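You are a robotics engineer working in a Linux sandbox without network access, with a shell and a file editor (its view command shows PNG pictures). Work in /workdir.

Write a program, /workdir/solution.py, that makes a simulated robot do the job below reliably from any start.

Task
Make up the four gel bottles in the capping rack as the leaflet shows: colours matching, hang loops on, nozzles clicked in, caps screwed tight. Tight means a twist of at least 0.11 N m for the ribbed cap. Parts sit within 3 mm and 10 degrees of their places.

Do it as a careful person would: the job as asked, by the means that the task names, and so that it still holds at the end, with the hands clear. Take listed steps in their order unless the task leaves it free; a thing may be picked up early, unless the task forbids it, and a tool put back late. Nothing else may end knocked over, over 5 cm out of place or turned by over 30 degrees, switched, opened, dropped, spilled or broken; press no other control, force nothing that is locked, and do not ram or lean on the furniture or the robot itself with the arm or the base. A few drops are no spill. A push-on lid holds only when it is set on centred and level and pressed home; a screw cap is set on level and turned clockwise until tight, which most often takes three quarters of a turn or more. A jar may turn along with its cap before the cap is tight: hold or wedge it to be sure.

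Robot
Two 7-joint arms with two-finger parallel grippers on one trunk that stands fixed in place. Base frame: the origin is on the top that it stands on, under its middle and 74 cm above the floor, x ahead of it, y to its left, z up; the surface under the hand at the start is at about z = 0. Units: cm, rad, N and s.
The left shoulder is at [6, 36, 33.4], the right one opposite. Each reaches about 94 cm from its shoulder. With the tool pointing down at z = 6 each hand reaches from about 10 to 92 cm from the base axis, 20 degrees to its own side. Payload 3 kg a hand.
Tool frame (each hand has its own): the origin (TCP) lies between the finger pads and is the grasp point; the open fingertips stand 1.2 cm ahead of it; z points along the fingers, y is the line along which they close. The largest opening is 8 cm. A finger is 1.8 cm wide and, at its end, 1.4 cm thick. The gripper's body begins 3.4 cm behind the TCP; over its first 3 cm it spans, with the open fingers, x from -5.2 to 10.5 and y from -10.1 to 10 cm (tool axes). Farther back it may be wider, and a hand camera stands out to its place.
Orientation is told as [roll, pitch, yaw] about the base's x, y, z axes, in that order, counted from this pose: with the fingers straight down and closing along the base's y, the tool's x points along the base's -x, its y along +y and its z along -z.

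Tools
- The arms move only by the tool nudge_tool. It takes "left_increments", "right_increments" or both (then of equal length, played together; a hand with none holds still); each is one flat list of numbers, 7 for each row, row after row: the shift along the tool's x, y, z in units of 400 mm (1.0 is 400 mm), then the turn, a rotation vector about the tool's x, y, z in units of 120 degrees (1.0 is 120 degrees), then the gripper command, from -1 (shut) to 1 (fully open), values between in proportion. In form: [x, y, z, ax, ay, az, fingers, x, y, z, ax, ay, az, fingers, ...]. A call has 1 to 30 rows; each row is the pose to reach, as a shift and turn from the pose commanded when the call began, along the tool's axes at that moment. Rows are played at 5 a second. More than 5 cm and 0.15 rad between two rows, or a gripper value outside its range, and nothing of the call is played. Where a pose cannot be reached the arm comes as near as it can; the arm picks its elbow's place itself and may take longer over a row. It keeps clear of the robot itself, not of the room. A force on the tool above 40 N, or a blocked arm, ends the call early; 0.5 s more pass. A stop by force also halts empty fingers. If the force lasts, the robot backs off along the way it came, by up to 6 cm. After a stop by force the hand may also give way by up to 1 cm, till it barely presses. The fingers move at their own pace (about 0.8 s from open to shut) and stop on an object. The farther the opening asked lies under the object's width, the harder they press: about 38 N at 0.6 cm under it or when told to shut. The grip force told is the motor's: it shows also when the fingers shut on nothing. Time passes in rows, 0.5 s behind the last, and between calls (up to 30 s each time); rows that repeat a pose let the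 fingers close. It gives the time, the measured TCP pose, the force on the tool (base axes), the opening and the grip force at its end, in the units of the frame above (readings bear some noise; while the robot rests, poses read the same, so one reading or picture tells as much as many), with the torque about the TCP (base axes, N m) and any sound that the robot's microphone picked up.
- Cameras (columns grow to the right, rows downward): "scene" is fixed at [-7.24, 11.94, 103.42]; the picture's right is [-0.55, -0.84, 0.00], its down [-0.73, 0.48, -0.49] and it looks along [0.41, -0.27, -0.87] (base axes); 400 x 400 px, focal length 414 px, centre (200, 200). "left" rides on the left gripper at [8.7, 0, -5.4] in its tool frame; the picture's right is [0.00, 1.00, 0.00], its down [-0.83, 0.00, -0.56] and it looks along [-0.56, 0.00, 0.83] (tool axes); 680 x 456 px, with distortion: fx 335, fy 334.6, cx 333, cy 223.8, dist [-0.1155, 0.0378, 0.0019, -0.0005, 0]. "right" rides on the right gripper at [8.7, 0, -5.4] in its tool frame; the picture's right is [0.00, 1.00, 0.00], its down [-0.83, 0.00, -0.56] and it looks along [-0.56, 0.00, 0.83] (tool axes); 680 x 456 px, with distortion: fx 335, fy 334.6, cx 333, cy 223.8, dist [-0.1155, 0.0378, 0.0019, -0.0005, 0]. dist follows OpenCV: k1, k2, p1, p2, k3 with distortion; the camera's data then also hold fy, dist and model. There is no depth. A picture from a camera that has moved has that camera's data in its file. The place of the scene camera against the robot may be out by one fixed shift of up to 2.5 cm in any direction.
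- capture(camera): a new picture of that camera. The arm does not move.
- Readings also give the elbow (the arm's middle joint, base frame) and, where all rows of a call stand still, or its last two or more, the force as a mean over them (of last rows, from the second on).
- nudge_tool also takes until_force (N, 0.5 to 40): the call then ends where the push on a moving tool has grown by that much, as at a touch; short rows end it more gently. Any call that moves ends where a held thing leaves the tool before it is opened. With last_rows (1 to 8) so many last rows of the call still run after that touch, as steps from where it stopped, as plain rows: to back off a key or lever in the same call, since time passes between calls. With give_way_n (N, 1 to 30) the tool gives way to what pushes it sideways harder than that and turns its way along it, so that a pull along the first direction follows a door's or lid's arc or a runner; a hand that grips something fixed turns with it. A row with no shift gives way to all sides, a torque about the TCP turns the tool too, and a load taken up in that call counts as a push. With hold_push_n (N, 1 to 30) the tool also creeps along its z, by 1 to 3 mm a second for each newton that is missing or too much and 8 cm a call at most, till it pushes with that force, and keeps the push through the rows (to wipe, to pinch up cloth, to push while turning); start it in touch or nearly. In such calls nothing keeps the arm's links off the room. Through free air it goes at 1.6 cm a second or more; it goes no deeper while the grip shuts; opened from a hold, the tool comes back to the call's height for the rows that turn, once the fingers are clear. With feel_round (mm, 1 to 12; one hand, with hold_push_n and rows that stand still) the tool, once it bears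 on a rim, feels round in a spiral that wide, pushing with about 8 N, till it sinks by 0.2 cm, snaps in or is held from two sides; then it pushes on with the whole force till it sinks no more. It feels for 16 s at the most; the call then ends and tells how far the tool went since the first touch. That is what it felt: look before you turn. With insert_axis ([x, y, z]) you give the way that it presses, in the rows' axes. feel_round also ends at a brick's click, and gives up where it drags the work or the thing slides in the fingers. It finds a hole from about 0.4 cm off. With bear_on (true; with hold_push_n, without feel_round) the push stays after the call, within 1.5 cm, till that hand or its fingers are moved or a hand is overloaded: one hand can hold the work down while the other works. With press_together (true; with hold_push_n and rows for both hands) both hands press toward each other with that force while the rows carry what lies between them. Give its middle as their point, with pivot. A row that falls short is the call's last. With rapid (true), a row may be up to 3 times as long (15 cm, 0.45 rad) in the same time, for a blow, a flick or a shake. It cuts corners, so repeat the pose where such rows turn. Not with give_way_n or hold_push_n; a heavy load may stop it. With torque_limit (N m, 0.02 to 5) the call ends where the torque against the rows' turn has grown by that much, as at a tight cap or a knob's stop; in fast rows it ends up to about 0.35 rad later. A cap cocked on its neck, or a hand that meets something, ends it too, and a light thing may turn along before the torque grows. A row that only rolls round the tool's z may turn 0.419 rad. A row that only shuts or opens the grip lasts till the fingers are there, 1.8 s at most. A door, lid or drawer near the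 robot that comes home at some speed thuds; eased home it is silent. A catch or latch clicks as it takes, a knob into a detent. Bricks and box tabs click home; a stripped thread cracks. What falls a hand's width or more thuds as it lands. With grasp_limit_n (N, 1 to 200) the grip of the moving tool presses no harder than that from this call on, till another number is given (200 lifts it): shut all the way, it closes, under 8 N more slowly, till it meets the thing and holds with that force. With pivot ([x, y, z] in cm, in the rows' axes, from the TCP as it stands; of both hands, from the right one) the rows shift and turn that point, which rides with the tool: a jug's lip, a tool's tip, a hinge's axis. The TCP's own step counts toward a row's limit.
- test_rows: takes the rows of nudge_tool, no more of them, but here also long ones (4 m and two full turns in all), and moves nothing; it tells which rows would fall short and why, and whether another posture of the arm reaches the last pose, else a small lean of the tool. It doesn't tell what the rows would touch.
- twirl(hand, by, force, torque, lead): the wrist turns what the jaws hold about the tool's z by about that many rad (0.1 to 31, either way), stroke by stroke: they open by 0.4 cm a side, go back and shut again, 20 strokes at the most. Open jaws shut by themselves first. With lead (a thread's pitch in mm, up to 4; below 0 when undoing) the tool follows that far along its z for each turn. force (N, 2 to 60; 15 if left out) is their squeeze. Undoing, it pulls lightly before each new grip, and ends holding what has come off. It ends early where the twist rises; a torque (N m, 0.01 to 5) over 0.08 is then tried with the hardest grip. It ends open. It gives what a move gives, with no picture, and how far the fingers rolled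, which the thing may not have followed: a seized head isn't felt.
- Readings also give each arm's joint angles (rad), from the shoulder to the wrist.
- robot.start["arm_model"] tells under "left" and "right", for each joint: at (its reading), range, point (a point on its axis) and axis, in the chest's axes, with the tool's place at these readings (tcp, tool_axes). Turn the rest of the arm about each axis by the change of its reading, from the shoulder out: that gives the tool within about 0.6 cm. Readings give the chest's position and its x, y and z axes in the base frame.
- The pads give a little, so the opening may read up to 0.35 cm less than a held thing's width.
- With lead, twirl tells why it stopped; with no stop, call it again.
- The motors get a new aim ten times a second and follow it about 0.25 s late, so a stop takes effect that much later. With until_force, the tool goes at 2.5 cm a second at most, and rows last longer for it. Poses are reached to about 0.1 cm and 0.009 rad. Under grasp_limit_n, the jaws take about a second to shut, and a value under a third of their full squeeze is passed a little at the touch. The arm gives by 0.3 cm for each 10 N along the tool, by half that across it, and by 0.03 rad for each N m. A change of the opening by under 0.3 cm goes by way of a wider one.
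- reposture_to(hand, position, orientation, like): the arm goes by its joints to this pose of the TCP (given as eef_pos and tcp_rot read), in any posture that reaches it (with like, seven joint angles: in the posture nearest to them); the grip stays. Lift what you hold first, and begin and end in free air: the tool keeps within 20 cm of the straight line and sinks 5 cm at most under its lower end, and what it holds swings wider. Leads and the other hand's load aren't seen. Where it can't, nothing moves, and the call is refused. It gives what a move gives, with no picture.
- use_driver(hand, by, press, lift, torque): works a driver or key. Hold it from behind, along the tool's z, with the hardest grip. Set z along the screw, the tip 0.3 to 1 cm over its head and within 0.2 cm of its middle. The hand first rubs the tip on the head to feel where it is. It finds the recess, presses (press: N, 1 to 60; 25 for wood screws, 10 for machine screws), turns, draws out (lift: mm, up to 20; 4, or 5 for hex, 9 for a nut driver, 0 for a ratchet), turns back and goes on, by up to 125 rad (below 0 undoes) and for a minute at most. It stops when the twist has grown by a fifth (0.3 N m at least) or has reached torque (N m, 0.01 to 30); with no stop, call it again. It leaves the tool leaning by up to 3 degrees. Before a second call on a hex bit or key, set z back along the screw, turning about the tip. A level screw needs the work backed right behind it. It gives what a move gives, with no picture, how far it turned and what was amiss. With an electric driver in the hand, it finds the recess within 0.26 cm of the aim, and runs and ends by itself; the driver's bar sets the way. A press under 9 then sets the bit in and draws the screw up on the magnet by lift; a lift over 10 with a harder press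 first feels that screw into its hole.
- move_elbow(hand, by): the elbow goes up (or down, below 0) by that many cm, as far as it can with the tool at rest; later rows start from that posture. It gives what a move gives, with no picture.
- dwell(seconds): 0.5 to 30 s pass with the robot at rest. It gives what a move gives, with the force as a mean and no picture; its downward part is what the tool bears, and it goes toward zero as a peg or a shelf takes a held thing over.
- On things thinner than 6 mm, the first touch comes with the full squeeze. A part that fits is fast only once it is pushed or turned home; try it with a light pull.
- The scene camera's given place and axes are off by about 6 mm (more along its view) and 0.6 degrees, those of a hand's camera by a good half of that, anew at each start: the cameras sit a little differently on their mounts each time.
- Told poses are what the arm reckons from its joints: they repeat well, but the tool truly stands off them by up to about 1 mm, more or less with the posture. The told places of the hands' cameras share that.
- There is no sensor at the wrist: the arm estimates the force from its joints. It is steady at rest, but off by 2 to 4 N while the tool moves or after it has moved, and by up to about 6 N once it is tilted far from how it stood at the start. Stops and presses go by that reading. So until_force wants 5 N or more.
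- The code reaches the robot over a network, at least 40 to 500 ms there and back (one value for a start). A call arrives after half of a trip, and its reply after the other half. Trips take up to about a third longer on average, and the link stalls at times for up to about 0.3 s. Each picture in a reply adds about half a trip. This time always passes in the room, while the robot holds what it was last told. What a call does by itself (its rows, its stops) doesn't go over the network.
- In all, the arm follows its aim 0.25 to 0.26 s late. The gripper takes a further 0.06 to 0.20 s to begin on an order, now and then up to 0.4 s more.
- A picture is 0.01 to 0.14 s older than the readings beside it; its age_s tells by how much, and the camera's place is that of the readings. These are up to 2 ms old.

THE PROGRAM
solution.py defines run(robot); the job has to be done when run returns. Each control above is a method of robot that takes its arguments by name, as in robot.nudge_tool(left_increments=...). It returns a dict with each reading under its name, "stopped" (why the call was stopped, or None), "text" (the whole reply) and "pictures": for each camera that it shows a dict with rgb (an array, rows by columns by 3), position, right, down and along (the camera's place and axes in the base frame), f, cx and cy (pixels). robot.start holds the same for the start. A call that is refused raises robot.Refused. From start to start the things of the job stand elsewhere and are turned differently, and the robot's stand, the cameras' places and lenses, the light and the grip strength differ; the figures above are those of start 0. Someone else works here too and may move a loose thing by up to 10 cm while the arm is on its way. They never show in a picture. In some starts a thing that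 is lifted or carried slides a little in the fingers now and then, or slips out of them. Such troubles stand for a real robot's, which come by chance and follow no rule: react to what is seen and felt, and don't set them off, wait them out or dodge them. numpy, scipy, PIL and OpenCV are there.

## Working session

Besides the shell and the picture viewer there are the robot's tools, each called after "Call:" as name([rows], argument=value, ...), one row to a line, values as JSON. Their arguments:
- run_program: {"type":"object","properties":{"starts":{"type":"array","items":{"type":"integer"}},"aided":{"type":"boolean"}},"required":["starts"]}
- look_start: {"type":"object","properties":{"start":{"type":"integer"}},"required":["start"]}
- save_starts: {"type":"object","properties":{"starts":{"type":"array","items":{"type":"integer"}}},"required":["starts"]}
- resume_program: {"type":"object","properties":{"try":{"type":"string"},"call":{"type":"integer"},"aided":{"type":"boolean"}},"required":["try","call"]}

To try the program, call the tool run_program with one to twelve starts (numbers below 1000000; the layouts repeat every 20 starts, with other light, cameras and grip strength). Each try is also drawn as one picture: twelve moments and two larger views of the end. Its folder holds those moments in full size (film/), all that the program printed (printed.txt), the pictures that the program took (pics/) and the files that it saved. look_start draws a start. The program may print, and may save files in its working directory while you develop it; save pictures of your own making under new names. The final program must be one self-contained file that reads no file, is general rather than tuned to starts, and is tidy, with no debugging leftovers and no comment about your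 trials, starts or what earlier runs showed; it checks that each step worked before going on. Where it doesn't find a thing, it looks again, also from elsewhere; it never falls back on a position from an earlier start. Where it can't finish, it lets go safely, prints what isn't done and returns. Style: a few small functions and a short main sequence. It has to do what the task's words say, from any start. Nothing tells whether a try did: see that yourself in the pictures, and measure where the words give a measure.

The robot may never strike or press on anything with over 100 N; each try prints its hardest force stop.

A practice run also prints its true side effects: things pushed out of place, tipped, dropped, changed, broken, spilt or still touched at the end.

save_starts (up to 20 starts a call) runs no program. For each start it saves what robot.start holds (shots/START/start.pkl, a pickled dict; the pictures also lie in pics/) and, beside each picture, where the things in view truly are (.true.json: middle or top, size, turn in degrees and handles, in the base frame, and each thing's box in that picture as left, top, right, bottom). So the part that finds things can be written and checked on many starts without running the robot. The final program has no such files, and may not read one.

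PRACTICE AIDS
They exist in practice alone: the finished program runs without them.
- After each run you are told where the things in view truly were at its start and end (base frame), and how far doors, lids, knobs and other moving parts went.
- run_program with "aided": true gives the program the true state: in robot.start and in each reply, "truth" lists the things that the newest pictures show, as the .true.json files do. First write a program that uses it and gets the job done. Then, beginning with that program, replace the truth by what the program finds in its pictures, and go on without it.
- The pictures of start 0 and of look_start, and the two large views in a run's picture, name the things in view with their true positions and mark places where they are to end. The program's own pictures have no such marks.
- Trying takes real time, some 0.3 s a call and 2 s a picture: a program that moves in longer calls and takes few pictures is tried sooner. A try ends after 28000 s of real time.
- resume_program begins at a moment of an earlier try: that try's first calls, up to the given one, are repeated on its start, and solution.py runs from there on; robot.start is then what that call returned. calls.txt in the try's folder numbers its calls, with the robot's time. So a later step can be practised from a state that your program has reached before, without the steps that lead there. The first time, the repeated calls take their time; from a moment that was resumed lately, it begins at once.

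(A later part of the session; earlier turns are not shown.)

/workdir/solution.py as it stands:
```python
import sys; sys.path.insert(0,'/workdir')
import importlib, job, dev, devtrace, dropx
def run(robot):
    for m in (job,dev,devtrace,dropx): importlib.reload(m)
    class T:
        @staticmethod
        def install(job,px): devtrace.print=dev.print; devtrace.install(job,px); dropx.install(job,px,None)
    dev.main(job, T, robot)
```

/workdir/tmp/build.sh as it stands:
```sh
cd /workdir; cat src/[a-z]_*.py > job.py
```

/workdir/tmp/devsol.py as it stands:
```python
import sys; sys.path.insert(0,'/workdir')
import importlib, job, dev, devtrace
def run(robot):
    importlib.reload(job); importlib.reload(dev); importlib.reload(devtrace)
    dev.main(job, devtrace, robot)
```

```bash
cd /workdir; cat src/e_job.py
```

```text
# ---------------------------------------------------------------- finding things

def racked_bodies(bench):
    return [body for part in bench.parts if part.done for body in part.bodies()]


def rack_block(bench):
    return [carry(bench.arms[0].rack, corners((-3.7, -13.8, MAT_Z - RACK_Z), (3.7, 13.8, 0)))]


def segmented(bench, view):
    return view.segment(bench.mat, rack_block(bench))


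def of_the_mat(bench, view):
    """The view, segmented, without what stands in the rack; the rack itself only counts after a mishap."""
    patches = [carry(bench.arms[0].rack, corners((PATCH_X - .55, y - 1.4, 0), (PATCH_X + .55, y + 1.4, 0)))
               for y in POCKETS_Y]
    return segmented(bench, view.without(racked_bodies(bench) + (patches if bench.upset else rack_block(bench))))


def rests(bench, part):
    """The ways in which a part may rest, as (floor, pose); after a mishap it may lie on its side, and anywhere."""
    kind, ways, floors = part.kind, [np.eye(4)], [MAT_Z]
    if bench.upset and (part.pose is None or part.unsure or not upright(part.pose) or part.floor() != MAT_Z):
        ways += {BOTTLE: [turn(x=PI / 2), turn(y=PI / 2)], LOOP: []}.get(kind, [turn(y=PI / 2)])
        floors += [RACK_Z, 0]
    return [(MAT_Z, shift(z=PEG_Z))] * (kind is LOOP) + [(z, kind.resting(way, z)) for z in floors for way in ways]


def has_floor(bench, place, z):
    """Whether the rack, the mat or the table beside it lies at this height under a place."""
    off_rack, off_mat = (beyond(carry(inv(pose), place), size)
                         for pose, size in ((bench.arms[0].rack, RACK_SIZE), (bench.mat, MAT_SIZE)))
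    return off_rack < .5 if z == RACK_Z else off_mat < 1.5 if z else 0 < off_mat < 10 and bench.room_distance(place) > 0


def apart_from_others(bench, part, views):
    alike = [other for other in bench.parts if other.colour == part.colour and other is not part]
    return [view.without(body for other in alike if other.pose is not None for body in other.bodies()) for view in views]


def sightings(bench, part, views, near=None):
    """For each way of resting, the support and pose of the part's best match where no other part is."""
    taken = np.array([body.mean(0) for other in bench.parts if other is not part and other.pose is not None
                      for body in other.bodies()]).reshape(-1, 3)

    def allowed(floor, pose):
        place = carry(pose, part.kind.middle)
        return has_floor(bench, place, floor) and np.all(norm((taken - place)[:, :2], axis=1) > 1.2) and \
            (near is None or norm((place - near)[:2]) < 3.5)

    return [locate(views, part.kind, part.colour, rest, partial(allowed, floor)) for floor, rest in rests(bench, part)]


def update(bench, views):
    """Bring the places of the loose parts up to date with these views, the best match first."""
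    for colour in HUES:
        doubtful = []
        for part in bench.parts:
            if part.colour == colour and not part.done:
                here = -1 if part.pose is None else support(views, part.kind, colour, part.pose)
                part.pose = None if here < -.1 else part.pose
                doubtful += [part] * int(here < .1)
        while doubtful:
            value, pose, part = best((*best(sightings(bench, part, apart_from_others(bench, part, views))), part)
                                     for part in doubtful)
            if value < .25:
                break
            if part.pose is None or value > .5 or norm((pose - part.pose)[:3, 3]) < 3:
                part.pose, part.unsure = pose, bench.upset
            doubtful.remove(part)


def from_above(x, y):
    """The tool pose from which the camera looks straight down on a place."""
    return shift(x, y, 41) @ turn(y=CAMERA_LEAN) @ TOOL_DOWN @ shift(*-CAMERA_AT)


def calibrate(bench, arm, rack):
    """Find how this arm's camera sits and where it sees the rack; returns the views taken."""
    views, obstacles = [], bench.obstacles(arm)
    for x, y, z, yaw in ((0, -6, 17, 0), (2, 0, 12, .7), (2, 0, 17, 1.6), (0, 6, 14, PI)):
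        poses = [nudged(rack @ shift(x, (y - away) * arm.sign, z - RACK_Z), yaw=-yaw * arm.sign) @ TOOL_DOWN
                 for away in (0, 4, 8, 12)]
        bench.travel(arm, next((pose for pose in poses if bench.reaches(arm, pose, obstacles)), poses[-1]))
        views.append(arm.look())
    arm.rack, arm.mount, share = fit_mount(views, rack)
    if share < .6:
        raise Trouble(f'the {arm.side} camera does not see the rack clearly')
    return views


def read_patches(bench, rack, views):
    """Which pocket has which colour; returns the rack's pose with the patches on its -x side."""
    views = [view.without([]).segment(bench.mat) for view in views]
    pockets = {}
    for y in POCKETS_Y:
        patch = carry(rack, corners((PATCH_X - .3, y - 1, 0), (PATCH_X + .3, y + 1, 0)))[None]
        votes = {colour: sum(view.sample(np.float32(view.colours[colour]), view.project(patch)).sum() for view in views)
                 for colour in HUES}
        pockets[max(votes, key=votes.get)] = y
    if len(pockets) < len(POCKETS_Y):
        raise Trouble('the colour patches of the rack cannot be told apart')
    return pockets


def get_bearings(bench):
    """Find the mat, the rack and the parts, and calibrate both cameras."""
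    right, left = bench.arms
    bench.engage(right)
    views = []
    for y in (-24, 4):
        bench.travel(right, from_above(37, y))
        views.append(right.look())
    rack = find_rectangle(views, RACK_SIZE, RACK_Z, 1, np.arange(-.6, .61, .1))
    bench.mat = find_rectangle(views, MAT_SIZE, MAT_Z, -1, [0])
    if rack is None or bench.mat is None:
        raise Trouble('the rack on its mat is not in view')
    rack = nudged(fit_rack(views, rack, (6, 4, 2))[0])
    rack[2, 3] = RACK_Z
    close = calibrate(bench, right, rack)
    for view in views:
        view.remount(right.mount)
    bench.mat = find_rectangle(views, MAT_SIZE, MAT_Z, -1, [0])
    bench.pockets = read_patches(bench, right.rack, views + close)
    close += calibrate(bench, bench.engage(left), right.rack)
    for y in (8, 28):
        bench.travel(left, from_above(*bench.mat[:2, 3] + (3, y)))
        views.append(left.look())
    views = [of_the_mat(bench, view) for view in views]
    update(bench, views)
    search(bench, bench.parts, views)


def lookouts(bench):
    """Tool poses from which to search: over the hand, from above, then close round the rack and along the mat."""
    x, y = bench.mat[:2, 3]
    yield from_above(*bench.active.tool[:2, 3])
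    yield from (from_above(x + 3, y + along) for along in (0, 25, -25))
    for along, yaw in product((8, 0, -8) * bench.upset, (0, PI)):
        yield bench.active.rack @ shift(0, along, 13) @ turn(z=yaw) @ TOOL_DOWN
    for along, yaw in product((27, 9, -9, -27), (0, PI)):
        yield shift(x + 3 - 6 * np.cos(yaw), y + along, 24) @ turn(z=yaw) @ TOOL_DOWN


def look_from(bench, tool):
    """A view of the mat from this pose, taken by either arm, or None."""
    for arm in (bench.active, bench.other(bench.active)):
        obstacles = bench.obstacles_when_engaged(arm, ())
        if bench.reaches(arm, tool, obstacles) and bench.hand_clearance(tool, arm.gap, obstacles) > .8:
            with suppress(Trouble):
                bench.travel(bench.engage(arm), tool)
                return of_the_mat(bench, arm.look())
    return None


def search(bench, parts, views=()):
    """Look from one place after another until these parts are found."""
    views = list(views)
    for tool in lookouts(bench):
        if all(part.pose is not None for part in parts):
            return
        if view := look_from(bench, tool):
            views.append(view)
            update(bench, views)


def examine(bench, part):
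    """Look at a part closely from several sides to tell how it rests."""
    views, kind = [], part.kind
    for side in (0, PI / 2, PI, -PI / 2):
        place, axis = carry(part.pose, kind.middle), part.pose[:3, 2]
        yaw = side + (0 if abs(axis[2]) > .5 else np.arctan2(axis[1], axis[0]))
        tool = shift(*place[:2], carry(part.pose, kind.points)[:, 2].max() + 5) @ turn(z=yaw) @ TOOL_DOWN
        if view := look_from(bench, tool) or look_from(bench, nudged(tool, z=7)):
            views += apart_from_others(bench, part, [view])
            part.pose = best([(0, part.pose)] + sightings(bench, part, views, place))[1]
    poses = [pose for value, pose in sightings(bench, part, views, carry(part.pose, kind.middle)) if value > 0]
    value, pose = identify(views, kind, part.colour, poses + ([part.sent.goal] if part.sent else []))
    if value > .4 and kind is CAP and hollowness(views, pose) > 0:
        pose = pose @ shift(z=CAP.height) @ turn(y=PI)
    part.pose, part.unsure = pose if value > .4 else None, False


# ---------------------------------------------------------------- handling a part

def vantage(bench, plan):
    """A pose like the grasp, but higher and aside, so that the camera looks steeply down on the part."""
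    part, obstacles = plan.part, bench.obstacles(plan.arm)
    tool = at_height(part.pose @ plan.grasp, HOVER_Z + .5)
    for slant in (.22, .34):
        slant = max(slant, lean_of(tool))
        camera, ray = carry(tool, CAMERA_AT), tool[:3, :3] @ (-np.sin(slant), 0, np.cos(slant))
        offset = carry(part.pose, part.kind.middle) - camera
        pose = nudged(tool, *offset - ray * offset[2] / ray[2])
        if bench.reaches(plan.arm, pose, obstacles) and bench.hand_clearance(pose, plan.arm.gap, obstacles) > .8:
            return pose
    return tool


def still_there(bench, plan, views):
    """Take a look; returns whether the part is about where it was thought, with room for the fingers."""
    part, expected = plan.part, plan.part.pose
    views.append(of_the_mat(bench, plan.arm.look()))
    update(bench, views[-1:])
    return part.pose is not None and not part.unsure and np.all(abs(part.pose - expected)[:3, 3] < (1.5, 1.5, .1)) and \
        bench.descent_clearance(part.pose @ plan.grasp, plan.width, bench.obstacles(plan.arm, [part])) > min(plan.room - .25, 0)


def sight(bench, plan):
    """Measure the part's pose from above and come down close over it; returns whether the plan still holds."""
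    arm, part, views = plan.arm, plan.part, []
    arm.open(plan.width + FINGER_PLAY)
    bench.travel(arm, vantage(bench, plan))
    if not still_there(bench, plan, views):
        return False
    pose, share = refine(views, part.kind, part.pose)
    if share > .4 and agreement(views[0], part.kind, part.colour, pose) > .12:
        part.pose = pose
    elif plan.homing:
        part.pose = None
        raise Trouble(f'the {part} does not look as expected')
    measured = part.pose
    arm.move(at_height(measured @ plan.grasp, HOVER_Z))
    reach_down(plan, at_height(measured @ plan.grasp, carry(measured, part.kind.points)[:, 2].max() + 2.3))
    return still_there(bench, plan, views) and norm((part.pose - measured)[:3, 3]) < .01


def reach_down(plan, tool):
    if plan.arm.touch(tool, step=.5) and plan.arm.distance(tool) > .3:
        raise Trouble(f'the fingers did not get down to the {plan.part}')


def grip(plan, tool):
    """Go down over the part with open fingers and shut them on it; any hold will do to move it aside."""
    arm = plan.arm
    reach_down(plan, tool)
    arm.shut()
    if arm.gap < .5 or plan.homing and abs(arm.gap - plan.width + .1) > .35:
        raise Trouble(f'the fingers did not close on the {plan.part}')


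def lift(arm):
    arm.rise_to(arm.tool[2, 3] + HOVER_Z - carry(arm.tool, arm.load)[:, 2].min())


def release(plan):
    plan.arm.open(plan.width + FINGER_PLAY)
    plan.arm.rise_to(HOVER_Z + 2)


def pick_up(bench, plan):
    arm, part = plan.arm, plan.part
    grip(plan, part.pose @ plan.grasp)
    if part.kind is LOOP and abs(part.pose[2, 3] - PEG_Z) < .2:
        bench.pegs.append(part.pose)
    held = inv(arm.tool) @ part.pose
    plan.grasp = plan.held = inv(shift(y=(inv(plan.grasp) - held)[1, 3]) @ held)
    part.pose, arm.load = None, carry(inv(plan.held), part.kind.points)
    lift(arm)


def set_down(bench, plan):
    """Leave the held part at its goal on the mat."""
    arm, part = plan.arm, plan.part
    bench.travel(arm, at_height(plan.goal, HOVER_Z) @ plan.held)
    if not arm.touch(nudged(plan.goal, z=1.5) @ plan.held, step=.5):
        arm.touch(nudged(plan.goal, z=-.4) @ plan.held, force=6)
    release(plan)
    part.pose, part.unsure, part.moves, part.sent = plan.goal, bench.upset, part.moves + 1, None


def regard(bench, plan):
    """Look how the part sits in the fingers now."""
    arm, part = plan.arm, plan.part
    if abs(arm.gap - plan.width + .1) > .3:
        raise Trouble(f'the {part} has rolled over in the fingers')
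    if part.kind is not BOTTLE:
        view = segmented(bench, arm.look())
        pose, share = fit_held(view, part.kind, part.colour, view.tool @ inv(plan.grasp))
        if share > .3:
            plan.held = inv(pose) @ view.tool
    if abs(lean_of(plan.held) - lean_of(plan.grasp)) > .15:
        raise Trouble(f'the {part} has tipped in the fingers')


def way_in(plan, home):
    """The part's poses from above its place on; a loop is hooked over the neck aslant, then laid level."""
    kind = plan.part.kind
    if kind is not LOOP:
        return [at_height(home, kind.entry_z + z) for z in (1, .25)]
    hinge = np.r_[(home @ plan.held)[:2, 1], 0] * np.sign(plan.tilt)
    low_side = np.cross(hinge, (0, 0, 1))
    edge = home[:3, 3] + .87 * low_side
    return [shift(*edge + out * low_side + (0, 0, kind.entry_z - kind.home_z + z)) @
            turn(*hinge * tilt) @ shift(*-edge) @ home
            for tilt, out, z in ((HOOK_TILT, .4, .8), (HOOK_TILT, .4, -.33), (HOOK_TILT, -.25, -.33),
                                 (0, -.2, -.45), (0, 0, -.7))]


def press_in(arm, tool):
    """Push a nozzle, harder each time, till it clicks."""
    for force in (12, 20):
        if not arm.clicked:
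            arm.touch(nudged(tool, z=-.5 - force / 30), force, step=.1)


def try_home(bench, plan, home):
    """One guarded try at putting the held part in this pose; returns whether it went in."""
    arm, kind = plan.arm, plan.part.kind
    first, *further = way_in(plan, home)
    arm.rise_to((first @ plan.held)[2, 3] - .3)
    arm.move(first @ plan.held)
    regard(bench, plan)
    gap = arm.gap
    if any(arm.touch(pose @ plan.held) for pose in further):
        return False
    arm.touch(nudged(home, z=-.5) @ plan.held, force=7, step=.15 if kind is NOZZLE else .25)
    inside = (arm.tool - home @ plan.held)[2, 3] < kind.slack and abs(arm.gap - gap) < .12
    if inside and kind is NOZZLE:
        press_in(arm, home @ plan.held)
    return inside or arm.clicked and kind is NOZZLE


def insert(bench, plan):
    """Bring the held part into its place, feeling round for it if need be."""
    arm, part = plan.arm, plan.part
    part.sent = plan
    bench.travel(arm, at_height(plan.goal, HOVER_Z) @ plan.held)
    view = arm.look().without(racked_bodies(bench) + [carry(arm.tool, arm.load)])
    rack, share = fit_rack([view], arm.rack)
    home = (rack @ inv(arm.rack) if share > .5 else np.eye(4)) @ plan.goal
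    across = (home @ plan.held)[:2, 1]
    spiral = ((0, 0), (1, 0), (-1, 0), (0, 1), (0, -1), (2, 0), (-2, 0), (1, 1), (-1, -1), (1, -1), (-1, 1))
    for x, y in spiral[:5 if part.kind is BOTTLE else None]:
        pose = nudged(home, *.14 * (x * across[::-1] * (1, -1) + y * across))
        if try_home(bench, plan, pose):
            plan.goal, plan.inside, plan.clicked = pose, True, arm.clicked
            return release(plan)
    raise Trouble(f'the {part} does not go home')


def seen_at_home(bench, plan):
    """Whether the camera sees the part in its place."""
    arm, part = plan.arm, plan.part
    for z in (HOVER_Z + 2, HOVER_Z + 5):
        bench.approach(arm, at_height(plan.goal @ plan.grasp, z))
        if agreement(segmented(bench, arm.look()), part.kind, part.colour, plan.goal) > part.kind.least:
            return True
    return False


def straighten(bench, plan):
    """Turn a loop on its neck till its eye points the right way."""
    arm, grasp = bench.engage(plan.arm), shift(z=1.25 - LOOP.grip_z) @ plan.grasp
    arm.open(plan.width + FINGER_PLAY)
    for _ in range(4):
        bench.approach(arm, at_height(plan.goal @ plan.grasp, HOVER_Z + 2))
        views = [segmented(bench, arm.look())]
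        _, pose = best((support(views, LOOP, plan.part.colour, pose), pose)
                       for pose in (nudged(plan.goal, yaw=yaw) for yaw in np.arange(-15, 16) * .1))
        pose, share = refine(views, LOOP, pose)
        off = yaw_of(inv(plan.goal) @ pose)
        if share < .3 or abs(off) < .07:
            break
        arm.move(at_height(nudged(plan.goal, yaw=off) @ grasp, HOVER_Z))
        grip(plan, nudged(plan.goal, yaw=off) @ grasp)
        arm.play(plan.goal @ grasp)
        release(plan)
    plan.part.unsure = False


def tighten(bench, plan):
    """Screw a cap down; one that jams too high is taken off again."""
    arm, part = plan.arm, plan.part
    tool = nudged(plan.goal, z=CAP.grip_z) @ turn(z=yaw_of(plan.grasp) + PI) @ TOOL_DOWN
    arm.move(at_height(tool, HOVER_Z + 1))
    grip(plan, tool)
    if not any('torque' in arm.twirl(16, torque=.2) for _ in range(3)):
        raise Trouble(f'the {part} does not get tight')
    pose, share = fit_held(segmented(bench, arm.look()), CAP, part.colour, at_height(plan.goal, TIGHT_Z))
    if share > .4 and pose[2, 3] > TIGHT_Z + .35:
        arm.twirl(-16)
        plan.held = inv(plan.goal) @ at_height(arm.tool, tool[2, 3])
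        arm.load = carry(inv(plan.held), CAP.points)
        raise Trouble(f'the {part} jams before it is down')
    plan.goal = at_height(plan.goal, TIGHT_Z)
    release(plan)


def finish(bench, plan):
    """If the part is seen in its place, do what it still needs there."""
    arm, part = bench.engage(plan.arm), plan.part
    arm.open(plan.width + FINGER_PLAY)
    part.pose = None
    if not seen_at_home(bench, plan):
        part.sent = None
        raise Trouble(f'the {part} is not in its place')
    if part.kind is LOOP:
        straighten(bench, plan)
    elif part.kind is CAP:
        tighten(bench, plan)
    elif part.kind is NOZZLE and not plan.clicked:
        grip(plan, nudged(plan.goal, z=.2) @ plan.grasp)
        press_in(arm, plan.goal @ plan.grasp)
        release(plan)
    part.pose, part.done, part.unsure = plan.goal, True, False


def transfer(bench, plan):
    """Take a part to its goal, unless it turns out to have been moved."""
    bench.engage(plan.arm)
    if sight(bench, plan):
        pick_up(bench, plan)
        (insert if plan.homing else set_down)(bench, plan)
    plan.arm.rise_to(HOVER_Z)


def empty_hand(bench, plan):
    """Set down what the hand still holds, and get clear."""
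    arm, part = plan.arm, plan.part
    if arm.load is not None and arm.gap > .5:
        lift(arm)
        aside = Plan(part, arm, plan.held, plan.width, 0, homing=False, held=plan.held)
        obstacles = bench.obstacles(arm)
        if bench.find_goal(aside, bench.set_downs(aside, bench.free_places(part), obstacles), obstacles):
            set_down(bench, aside)
    release(plan)


def attempt(action, bench, plan):
    """Carry out an action; after a mishap the hand is emptied and the part is left for another try."""
    for action in (action, empty_hand, empty_hand, empty_hand):
        try:
            return action(bench, plan)
        except Trouble as trouble:
            print(f'Trouble with the {plan.part}: {trouble}')
            bench.note_mishap(plan)
    raise Trouble(f'the {plan.arm.side} hand cannot be freed')


# ---------------------------------------------------------------- the job

def clear_the_rack(bench):
    """Move aside the parts that stand so near the rack that the bottles would shut them in."""
    for part in bench.parts * 3:
        if part.pose is not None and part.kind is not BOTTLE and abs(part.pose - bench.active.rack)[0, 3] < 12 and \
                bench.gets_hemmed_in(part) and (plan := bench.plan(part, homing=False)):
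            attempt(transfer, bench, plan)
            find(bench, [part])


def find(bench, parts):
    """Make sure of where and how these parts rest."""
    for _ in range(3):
        search(bench, parts)
        unsure = [part for part in parts if part.unsure and part.pose is not None]
        for part in unsure:
            examine(bench, part)
        if all(part.pose is not None for part in unsure):
            return


def advance(bench, parts):
    """Do the next thing that brings one of these parts nearer to being finished."""
    if not any(part.sent and part.sent.inside for part in parts):
        find(bench, parts)
    for part in parts:
        if part.maybe_home():
            return attempt(finish, bench, part.sent)
    plan = bench.choose(parts)
    loops = [part for part in bench.stack_under(plan.part) if part.kind is LOOP and part.unsure]
    if plan.homing and plan.part.kind is CAP and loops:
        attempt(straighten, bench, loops[0].sent)
    elif not plan.part.unsure:
        attempt(transfer, bench, plan)
    if not plan.homing:
        find(bench, [plan.part])


def do_step(bench, kind):
    """Bring the four parts of one kind home."""
    for _ in range(36):
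        parts = [part for part in bench.parts if part.kind is kind and not part.done]
        if not parts:
            return
        advance(bench, parts)
    raise Trouble(f'not every {kind.name} is in its place')


def run(robot):
    bench = Bench(robot)
    try:
        get_bearings(bench)
        clear_the_rack(bench)
        for kind in STEPS:
            do_step(bench, kind)
    except Trouble as trouble:
        print('Giving up:', trouble)
    for arm in bench.arms:
        with suppress(Trouble):
            bench.park(arm)
    print('Not done:', ', '.join(str(part) for part in bench.parts if not part.done) or 'nothing')
```

```bash
cd /workdir; cat dev.py devtrace.py dropx.py; cat tmp/sm.py tmp/lg.py tmp/ed.py
```

```text
"""Development harness: logging proxy around the robot and tracing of job functions."""
import sys, time, pickle, traceback, functools
import numpy as np
np.set_printoptions(precision=2, suppress=True, linewidth=200)
class Proxy:
    def __init__(s, robot):
        s._r=robot; s.start=robot.start; s.Refused=robot.Refused; s.n=0; s.t=0; s.truth=robot.start.get('truth'); s.pics=0
    def __getattr__(s, name):
        f=getattr(s._r,name)
        def g(**kw):
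            s.n+=1
            try: r=f(**kw)
            except s.Refused as e:
                print(f'  #{s.n} {name} REFUSED {e}'); raise
            s.t=r.get('time',s.t)
            if r.get('truth') is not None: s.truth=r['truth']
            if name=='capture':
                print(f'  #{s.n} capture {kw["camera"]}'); return r
            h=kw.get('hand') or ('left' if 'left_increments' in kw else 'right')
            ex={k:v for k,v in kw.items() if k not in('hand','left_increments','right_increments','position','orientation','like')}
            txt=r.get('text',''); heard=[l for l in txt.split('\n') if 'heard' in l or 'leant' in l]
            if h+'_eef_pos' in r:
                print(f'  #{s.n} t{s.t:.1f} {name[:6]} {h[0]} {r[h+"_eef_pos"]} rot{r[h+"_tcp_rot"]} F{r[h+"_force"]} gap {r[h+"_finger_gap"]} {ex or ""} {"STOP "+r["stopped"][:90] if r["stopped"] else ""} {heard or ""}')
            return r
        return g
def trace(job,name,fmt,owner=None):
    owner=owner or job; f=getattr(owner,name)
    @functools.wraps(f)
    def g(*a,**k):
        t=time.process_time(); r=f(*a,**k)
        m=fmt(r,*a,**k)
        if m: print(f'{name} ({time.process_time()-t:.1f}s): {m}')
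        return r
    setattr(owner,name,g)
def P(job,pose):
    if pose is None: return 'None'
    return f'{pose[:3,3]} yaw {np.degrees(job.yaw_of(pose)):.1f} zz {pose[2,2]:.3f}'
def near(px,pose,kind=None):
    if not px.truth or pose is None: return ''
    ts=[t for t in px.truth if 'centre' in t and (kind is None or kind.name.split()[-1] in t['name'])]
    if not ts: return ''
    t=min(ts,key=lambda t:np.linalg.norm(np.array(t['centre'][:2])-pose[:2,3]))
    return f' | true {t["centre"]} yaw {t.get("yaw")} tilt {t.get("tilt")}'
def main(job,devtrace,robot):
    import builtins
    log=open('log.txt','w',buffering=1); real=builtins.print
    def lp(*a,**k): real(*a,**k,file=log)
    def both(*a,**k): real(*a,**k); lp(*a,**k)
    globals()['print']=lp; devtrace.print=lp; job.print=both
    px=Proxy(robot); px.store=[]; devtrace.install(job,px)
    try: job.run(px)
    except Exception:
        lp(traceback.format_exc()); real(traceback.format_exc()[-600:])
    finally: pickle.dump(px.store,open('store.pkl','wb'))
from dev import *
def install(job,px):
    p=lambda x:P(job,x)
    trace(job,'refine',lambda r,views,kind,pose,free=False:len(views)==1 and f'{kind.name} {p(r[0])} share {r[1]:.2f}'+near(px,r[0],kind))
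    trace(job,'fit_rack',lambda r,views,rack,*a:f'{p(r[0])} d{(r[0]-rack)[:3,3]} share {r[1]:.2f}')
    trace(job,'fit_mount',lambda r,*a:f'{p(r[0])} mount {r[1][:3]} {np.degrees(r[1][3:])} share {r[2]:.2f}')
    def fh(r,view,kind,colour,pose):
        d=job.inv(pose)@r[0]
        return f'{kind.name} d {d[:3,3]} rot {np.degrees(job.turn_of(d)).round()} share {r[1]:.2f} pose {p(r[0])}'+near(px,r[0],kind)
    trace(job,'fit_held',fh)
    oldplay=job.Arm.play
    def play(s,tool,*a,**k):
        try: return oldplay(s,tool,*a,**k)
        finally: print(f'      lag {(s.tool-tool)[:3,3]}')
    job.Arm.play=play
    trace(job,'twirl',lambda r,s,by,**k:'TWIRL '+' '.join(l for l in s.reply['text'].split('\n') if 'roll' in l)[:200],job.Arm)
    oldup=job.update
    def update(bench,views):
        was=[q.pose for q in bench.parts]; t=time.process_time(); oldup(bench,views)
        for q,w in zip(bench.parts,was):
            if q.pose is not w: print(f'update ({time.process_time()-t:.1f}s): {q} {p(q.pose)}'+near(px,q.pose,q.kind))
    job.update=update
    oldex=job.examine
    def examine(bench,part):
        k=len(px.store); t=time.process_time(); oldex(bench,part)
        print(f'examine ({time.process_time()-t:.1f}s): {part} {p(part.pose)}'+('' if part.pose is None else f' axis {part.pose[:3,2]}')+near(px,part.pose,part.kind))
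        px.store.append(('examine',px.n,dict(kind=part.kind.name,colour=part.colour,pose=part.pose,mat=bench.mat,views=[d for a,_,d in px.store[k:] if a=='view'],hint=getattr(part,'hint',None))))
    job.examine=examine
    trace(job,'choose',lambda r,bench,parts:f'=== {r.part} {r.arm.side} cost {r.cost:.1f} lean {np.degrees(job.lean_of(r.part.pose@r.grasp)):.0f} homing {r.homing} tilt {r.tilt:.2f}',job.Bench)
    trace(job,'sight',lambda r,bench,plan:f'{plan.part} {r}')
    trace(job,'try_home',lambda r,bench,plan,home:f'{plan.part} {r} short {(plan.arm.tool-home@plan.held)[2,3]:.2f} at {p(home)}'+near(px,home,plan.part.kind))
    trace(job,'seen_at_home',lambda r,bench,plan:f'{plan.part} '+f'{r}'+near(px,plan.goal,plan.part.kind))
    def vd(v): return dict(pic=v.pic,tool=v.tool,camera=v.camera,gap=v.gap,mount=v.mount,truth=v.truth,n=v.n)
    old=job.View.__init__
    def init(s,picture,tool,gap,mount):
        old(s,picture,tool,gap,mount); s.pic=picture; s.gap=gap; s.mount=mount; s.truth=px.truth; s.n=px.n
        px.store.append(('view',px.n,vd(s)))
    job.View.__init__=init
    def keep(name,fn):
        f=getattr(job,name)
        def g(*a,**k):
            r=f(*a,**k); px.store.append((name,px.n,fn(r,*a,**k))); return r
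        setattr(job,name,g)
    keep('fit_held',lambda r,view,kind,colour,pose:dict(view=vd(view),kind=kind.name,colour=colour,pose=pose,r=r))
    keep('try_home',lambda r,bench,plan,home:dict(ok=r,kind=plan.part.kind.name,home=home,goal=plan.goal,grasp=plan.grasp,held=plan.held,side=plan.arm.side,tilt=plan.tilt))
    keep("refine",lambda r,views,kind,pose,free=False:dict(view=vd(views[0]),kind=kind.name,pose=pose,r=r))
    keep('seen_at_home',lambda r,bench,plan:dict(ok=r,kind=plan.part.kind.name,colour=plan.part.colour,pose=plan.goal))
    px.vd=vd
"""Experiment: let parts fall near the end of their carry, inside the whole job."""
import numpy as np
SHARE=.4; BACK=(0,5)
def install(job,px,log):
    from job import shift,turn,nudged,at_height,norm,Trouble
    rng=np.random.default_rng(int(abs(px.start['left_eef_pos'][0])*1000)+1)
    real=job.insert; dropped=set()
    def insert(bench,plan):
        arm,part=plan.arm,plan.part
        if part not in dropped and rng.random()<SHARE:
            dropped.add(part); part.sent=plan
            tool=at_height(plan.goal,job.HOVER_Z)@plan.held
            way=(arm.tool-tool)[:2,3]; back=min(rng.uniform(*BACK),norm(way))
            tool=nudged(tool,*way/norm(way)*back,rng.uniform(0,1))
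            try: bench.travel(arm,tool)
            except Trouble: return real(bench,plan)
            gap=arm.gap; arm.fingers=(gap+.7)/4-1; arm.play(arm.aim,rest=2); arm.shut(); px.dwell(seconds=1.5)
            px.capture(camera=arm.side); ts=list(px.truth); px.capture(camera='scene'); ts+=px.truth
            known=[job.carry(p.pose,p.kind.middle) for p in bench.parts if p.pose is not None and p.kind is part.kind]
            ts=[t for t in ts if 'centre' in t and part.kind.name.split()[-1] in t['name'] and 'rack' not in t['name'] and all(norm(k-t['centre'])>.8 for k in known)]
            ts.sort(key=lambda t:norm(np.array(t['centre'][:2])-tool[:2,3]))
            rel=lambda c:(np.array(c)-(*bench.home(part,arm)[:2,3],0)).round(1).tolist()
            job.print(f'DROP #{px.n} {part} {back:.0f} ->',*[(rel(t['centre']),t['tilt']) for t in ts[:1]])
            raise Trouble('forced slip')
        dropped.add(part)
        return real(bench,plan)
    job.insert=insert
    pr=job.print
    job.print=lambda *a,**k:pr(*[str(x).replace('Trouble with the ','!')[:75] for x in a],**k) if 'forced' not in str(a[0]) else None
import re,sys
# compact story of a run from the first DROP/Trouble on
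run=sys.argv[1]; pat=sys.argv[2] if len(sys.argv)>2 else 'DROP|Trouble|^!'; n=int(sys.argv[3]) if len(sys.argv)>3 else 20; k=int(sys.argv[4]) if len(sys.argv)>4 else 0
call=0; out=[]
for l in open(f'/workdir/runs/{run}/log.txt'):
    m=re.match(r'\s+#(\d+)',l)
    if m: call=m[1]
    if re.match(r'(DROP|Trouble|!|choose|sight.*False|examine|update|seen_at|try_home|Giving|Traceback|Not done)',l):
        l=re.sub(r' \([\d.]+s\)','',l.strip()); l=re.sub(r'\s+',' ',l).replace('hang ','').replace('true ','').replace('[ ','[').replace(' ]',']').replace('=== ','').replace('.000','').replace(' tilt 0.00','')
        l=re.sub(r'(\d\.\d)\d+',r'\1',l); out.append(f'{call} {l[:150]}')
idx=[i for i,l in enumerate(out) if re.search(pat,l.split(' ',1)[1])]
print('\n'.join(out[idx[k]:idx[k]+n]))
import sys,re
run,pat=sys.argv[1],sys.argv[2]; before=int(sys.argv[3]); after=int(sys.argv[4]); k=int(sys.argv[5]) if len(sys.argv)>5 else 0
L=[]
for l in open(f'/workdir/runs/{run}/log.txt'):
    l=l.rstrip()
    if ' capture ' in l: continue
    if l.strip().startswith('lag'):
        if 'STOP' not in L[-1]: L[-1]+=' '+re.sub(r' +',' ',l.strip())[:(330 if 'TEXT' in l and '-t' in sys.argv else 24)]
        continue
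    l=re.sub(r'STOP stopped in row (\d+) \(\w+ hand\): the force on the tool chan[^\[]*',r'STOP\1 ',l)
    l=re.sub(r'STOP stopped[^:]*: (.{0,32})[^\[]*',r'STOP \1 ',l)
    l=re.sub(r' t\d+\.\d | ?nudge_| ?\([\d.]+s\)|\[[\d.]+, [\d.]+, [\d.]+\]$|\{[^}]*\}',' ',l)
    l=re.sub(r'rot\[([^,]*), ([^,]*), ([^,]*)\]',lambda m:'r[%.2f %.2f %.2f]'%tuple(map(float,m.groups())),l)
    l=l.replace('true ','').replace('dropper ','').replace('ribbed ','').replace('hang ','').replace(',','').replace(' zz 1.000','')
    L.append(re.sub(r' +',' ',l).strip())
i=[i for i,l in enumerate(L) if re.search(pat,l)][k]
print('\n'.join(L[max(i-before,0):i+after+1]))
def sub(path, old, new, count=1):
    s=open(path).read(); assert s.count(old)>=1, (path, old[:50]); open(path,'w').write(s.replace(old,new,count))
def between(path, a, b, new):
    s=open(path).read(); i=s.index(a); j=s.index(b,i) if b else len(s); open(path,'w').write(s[:i]+new+s[j:])
S,V,A,B,E=['/workdir/src/'+n+'.py' for n in ('a_shapes','b_vision','c_arm','d_bench','e_job')]
```

```bash
cd /workdir; sh tmp/build.sh; cp tmp/devsol.py solution.py; python3 -c "import job; print('ok')"; ls runs | tail -5; nproc
```

```text
ok
030_start6
031_start1
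031_start10
031_start14
031_start5
2
```

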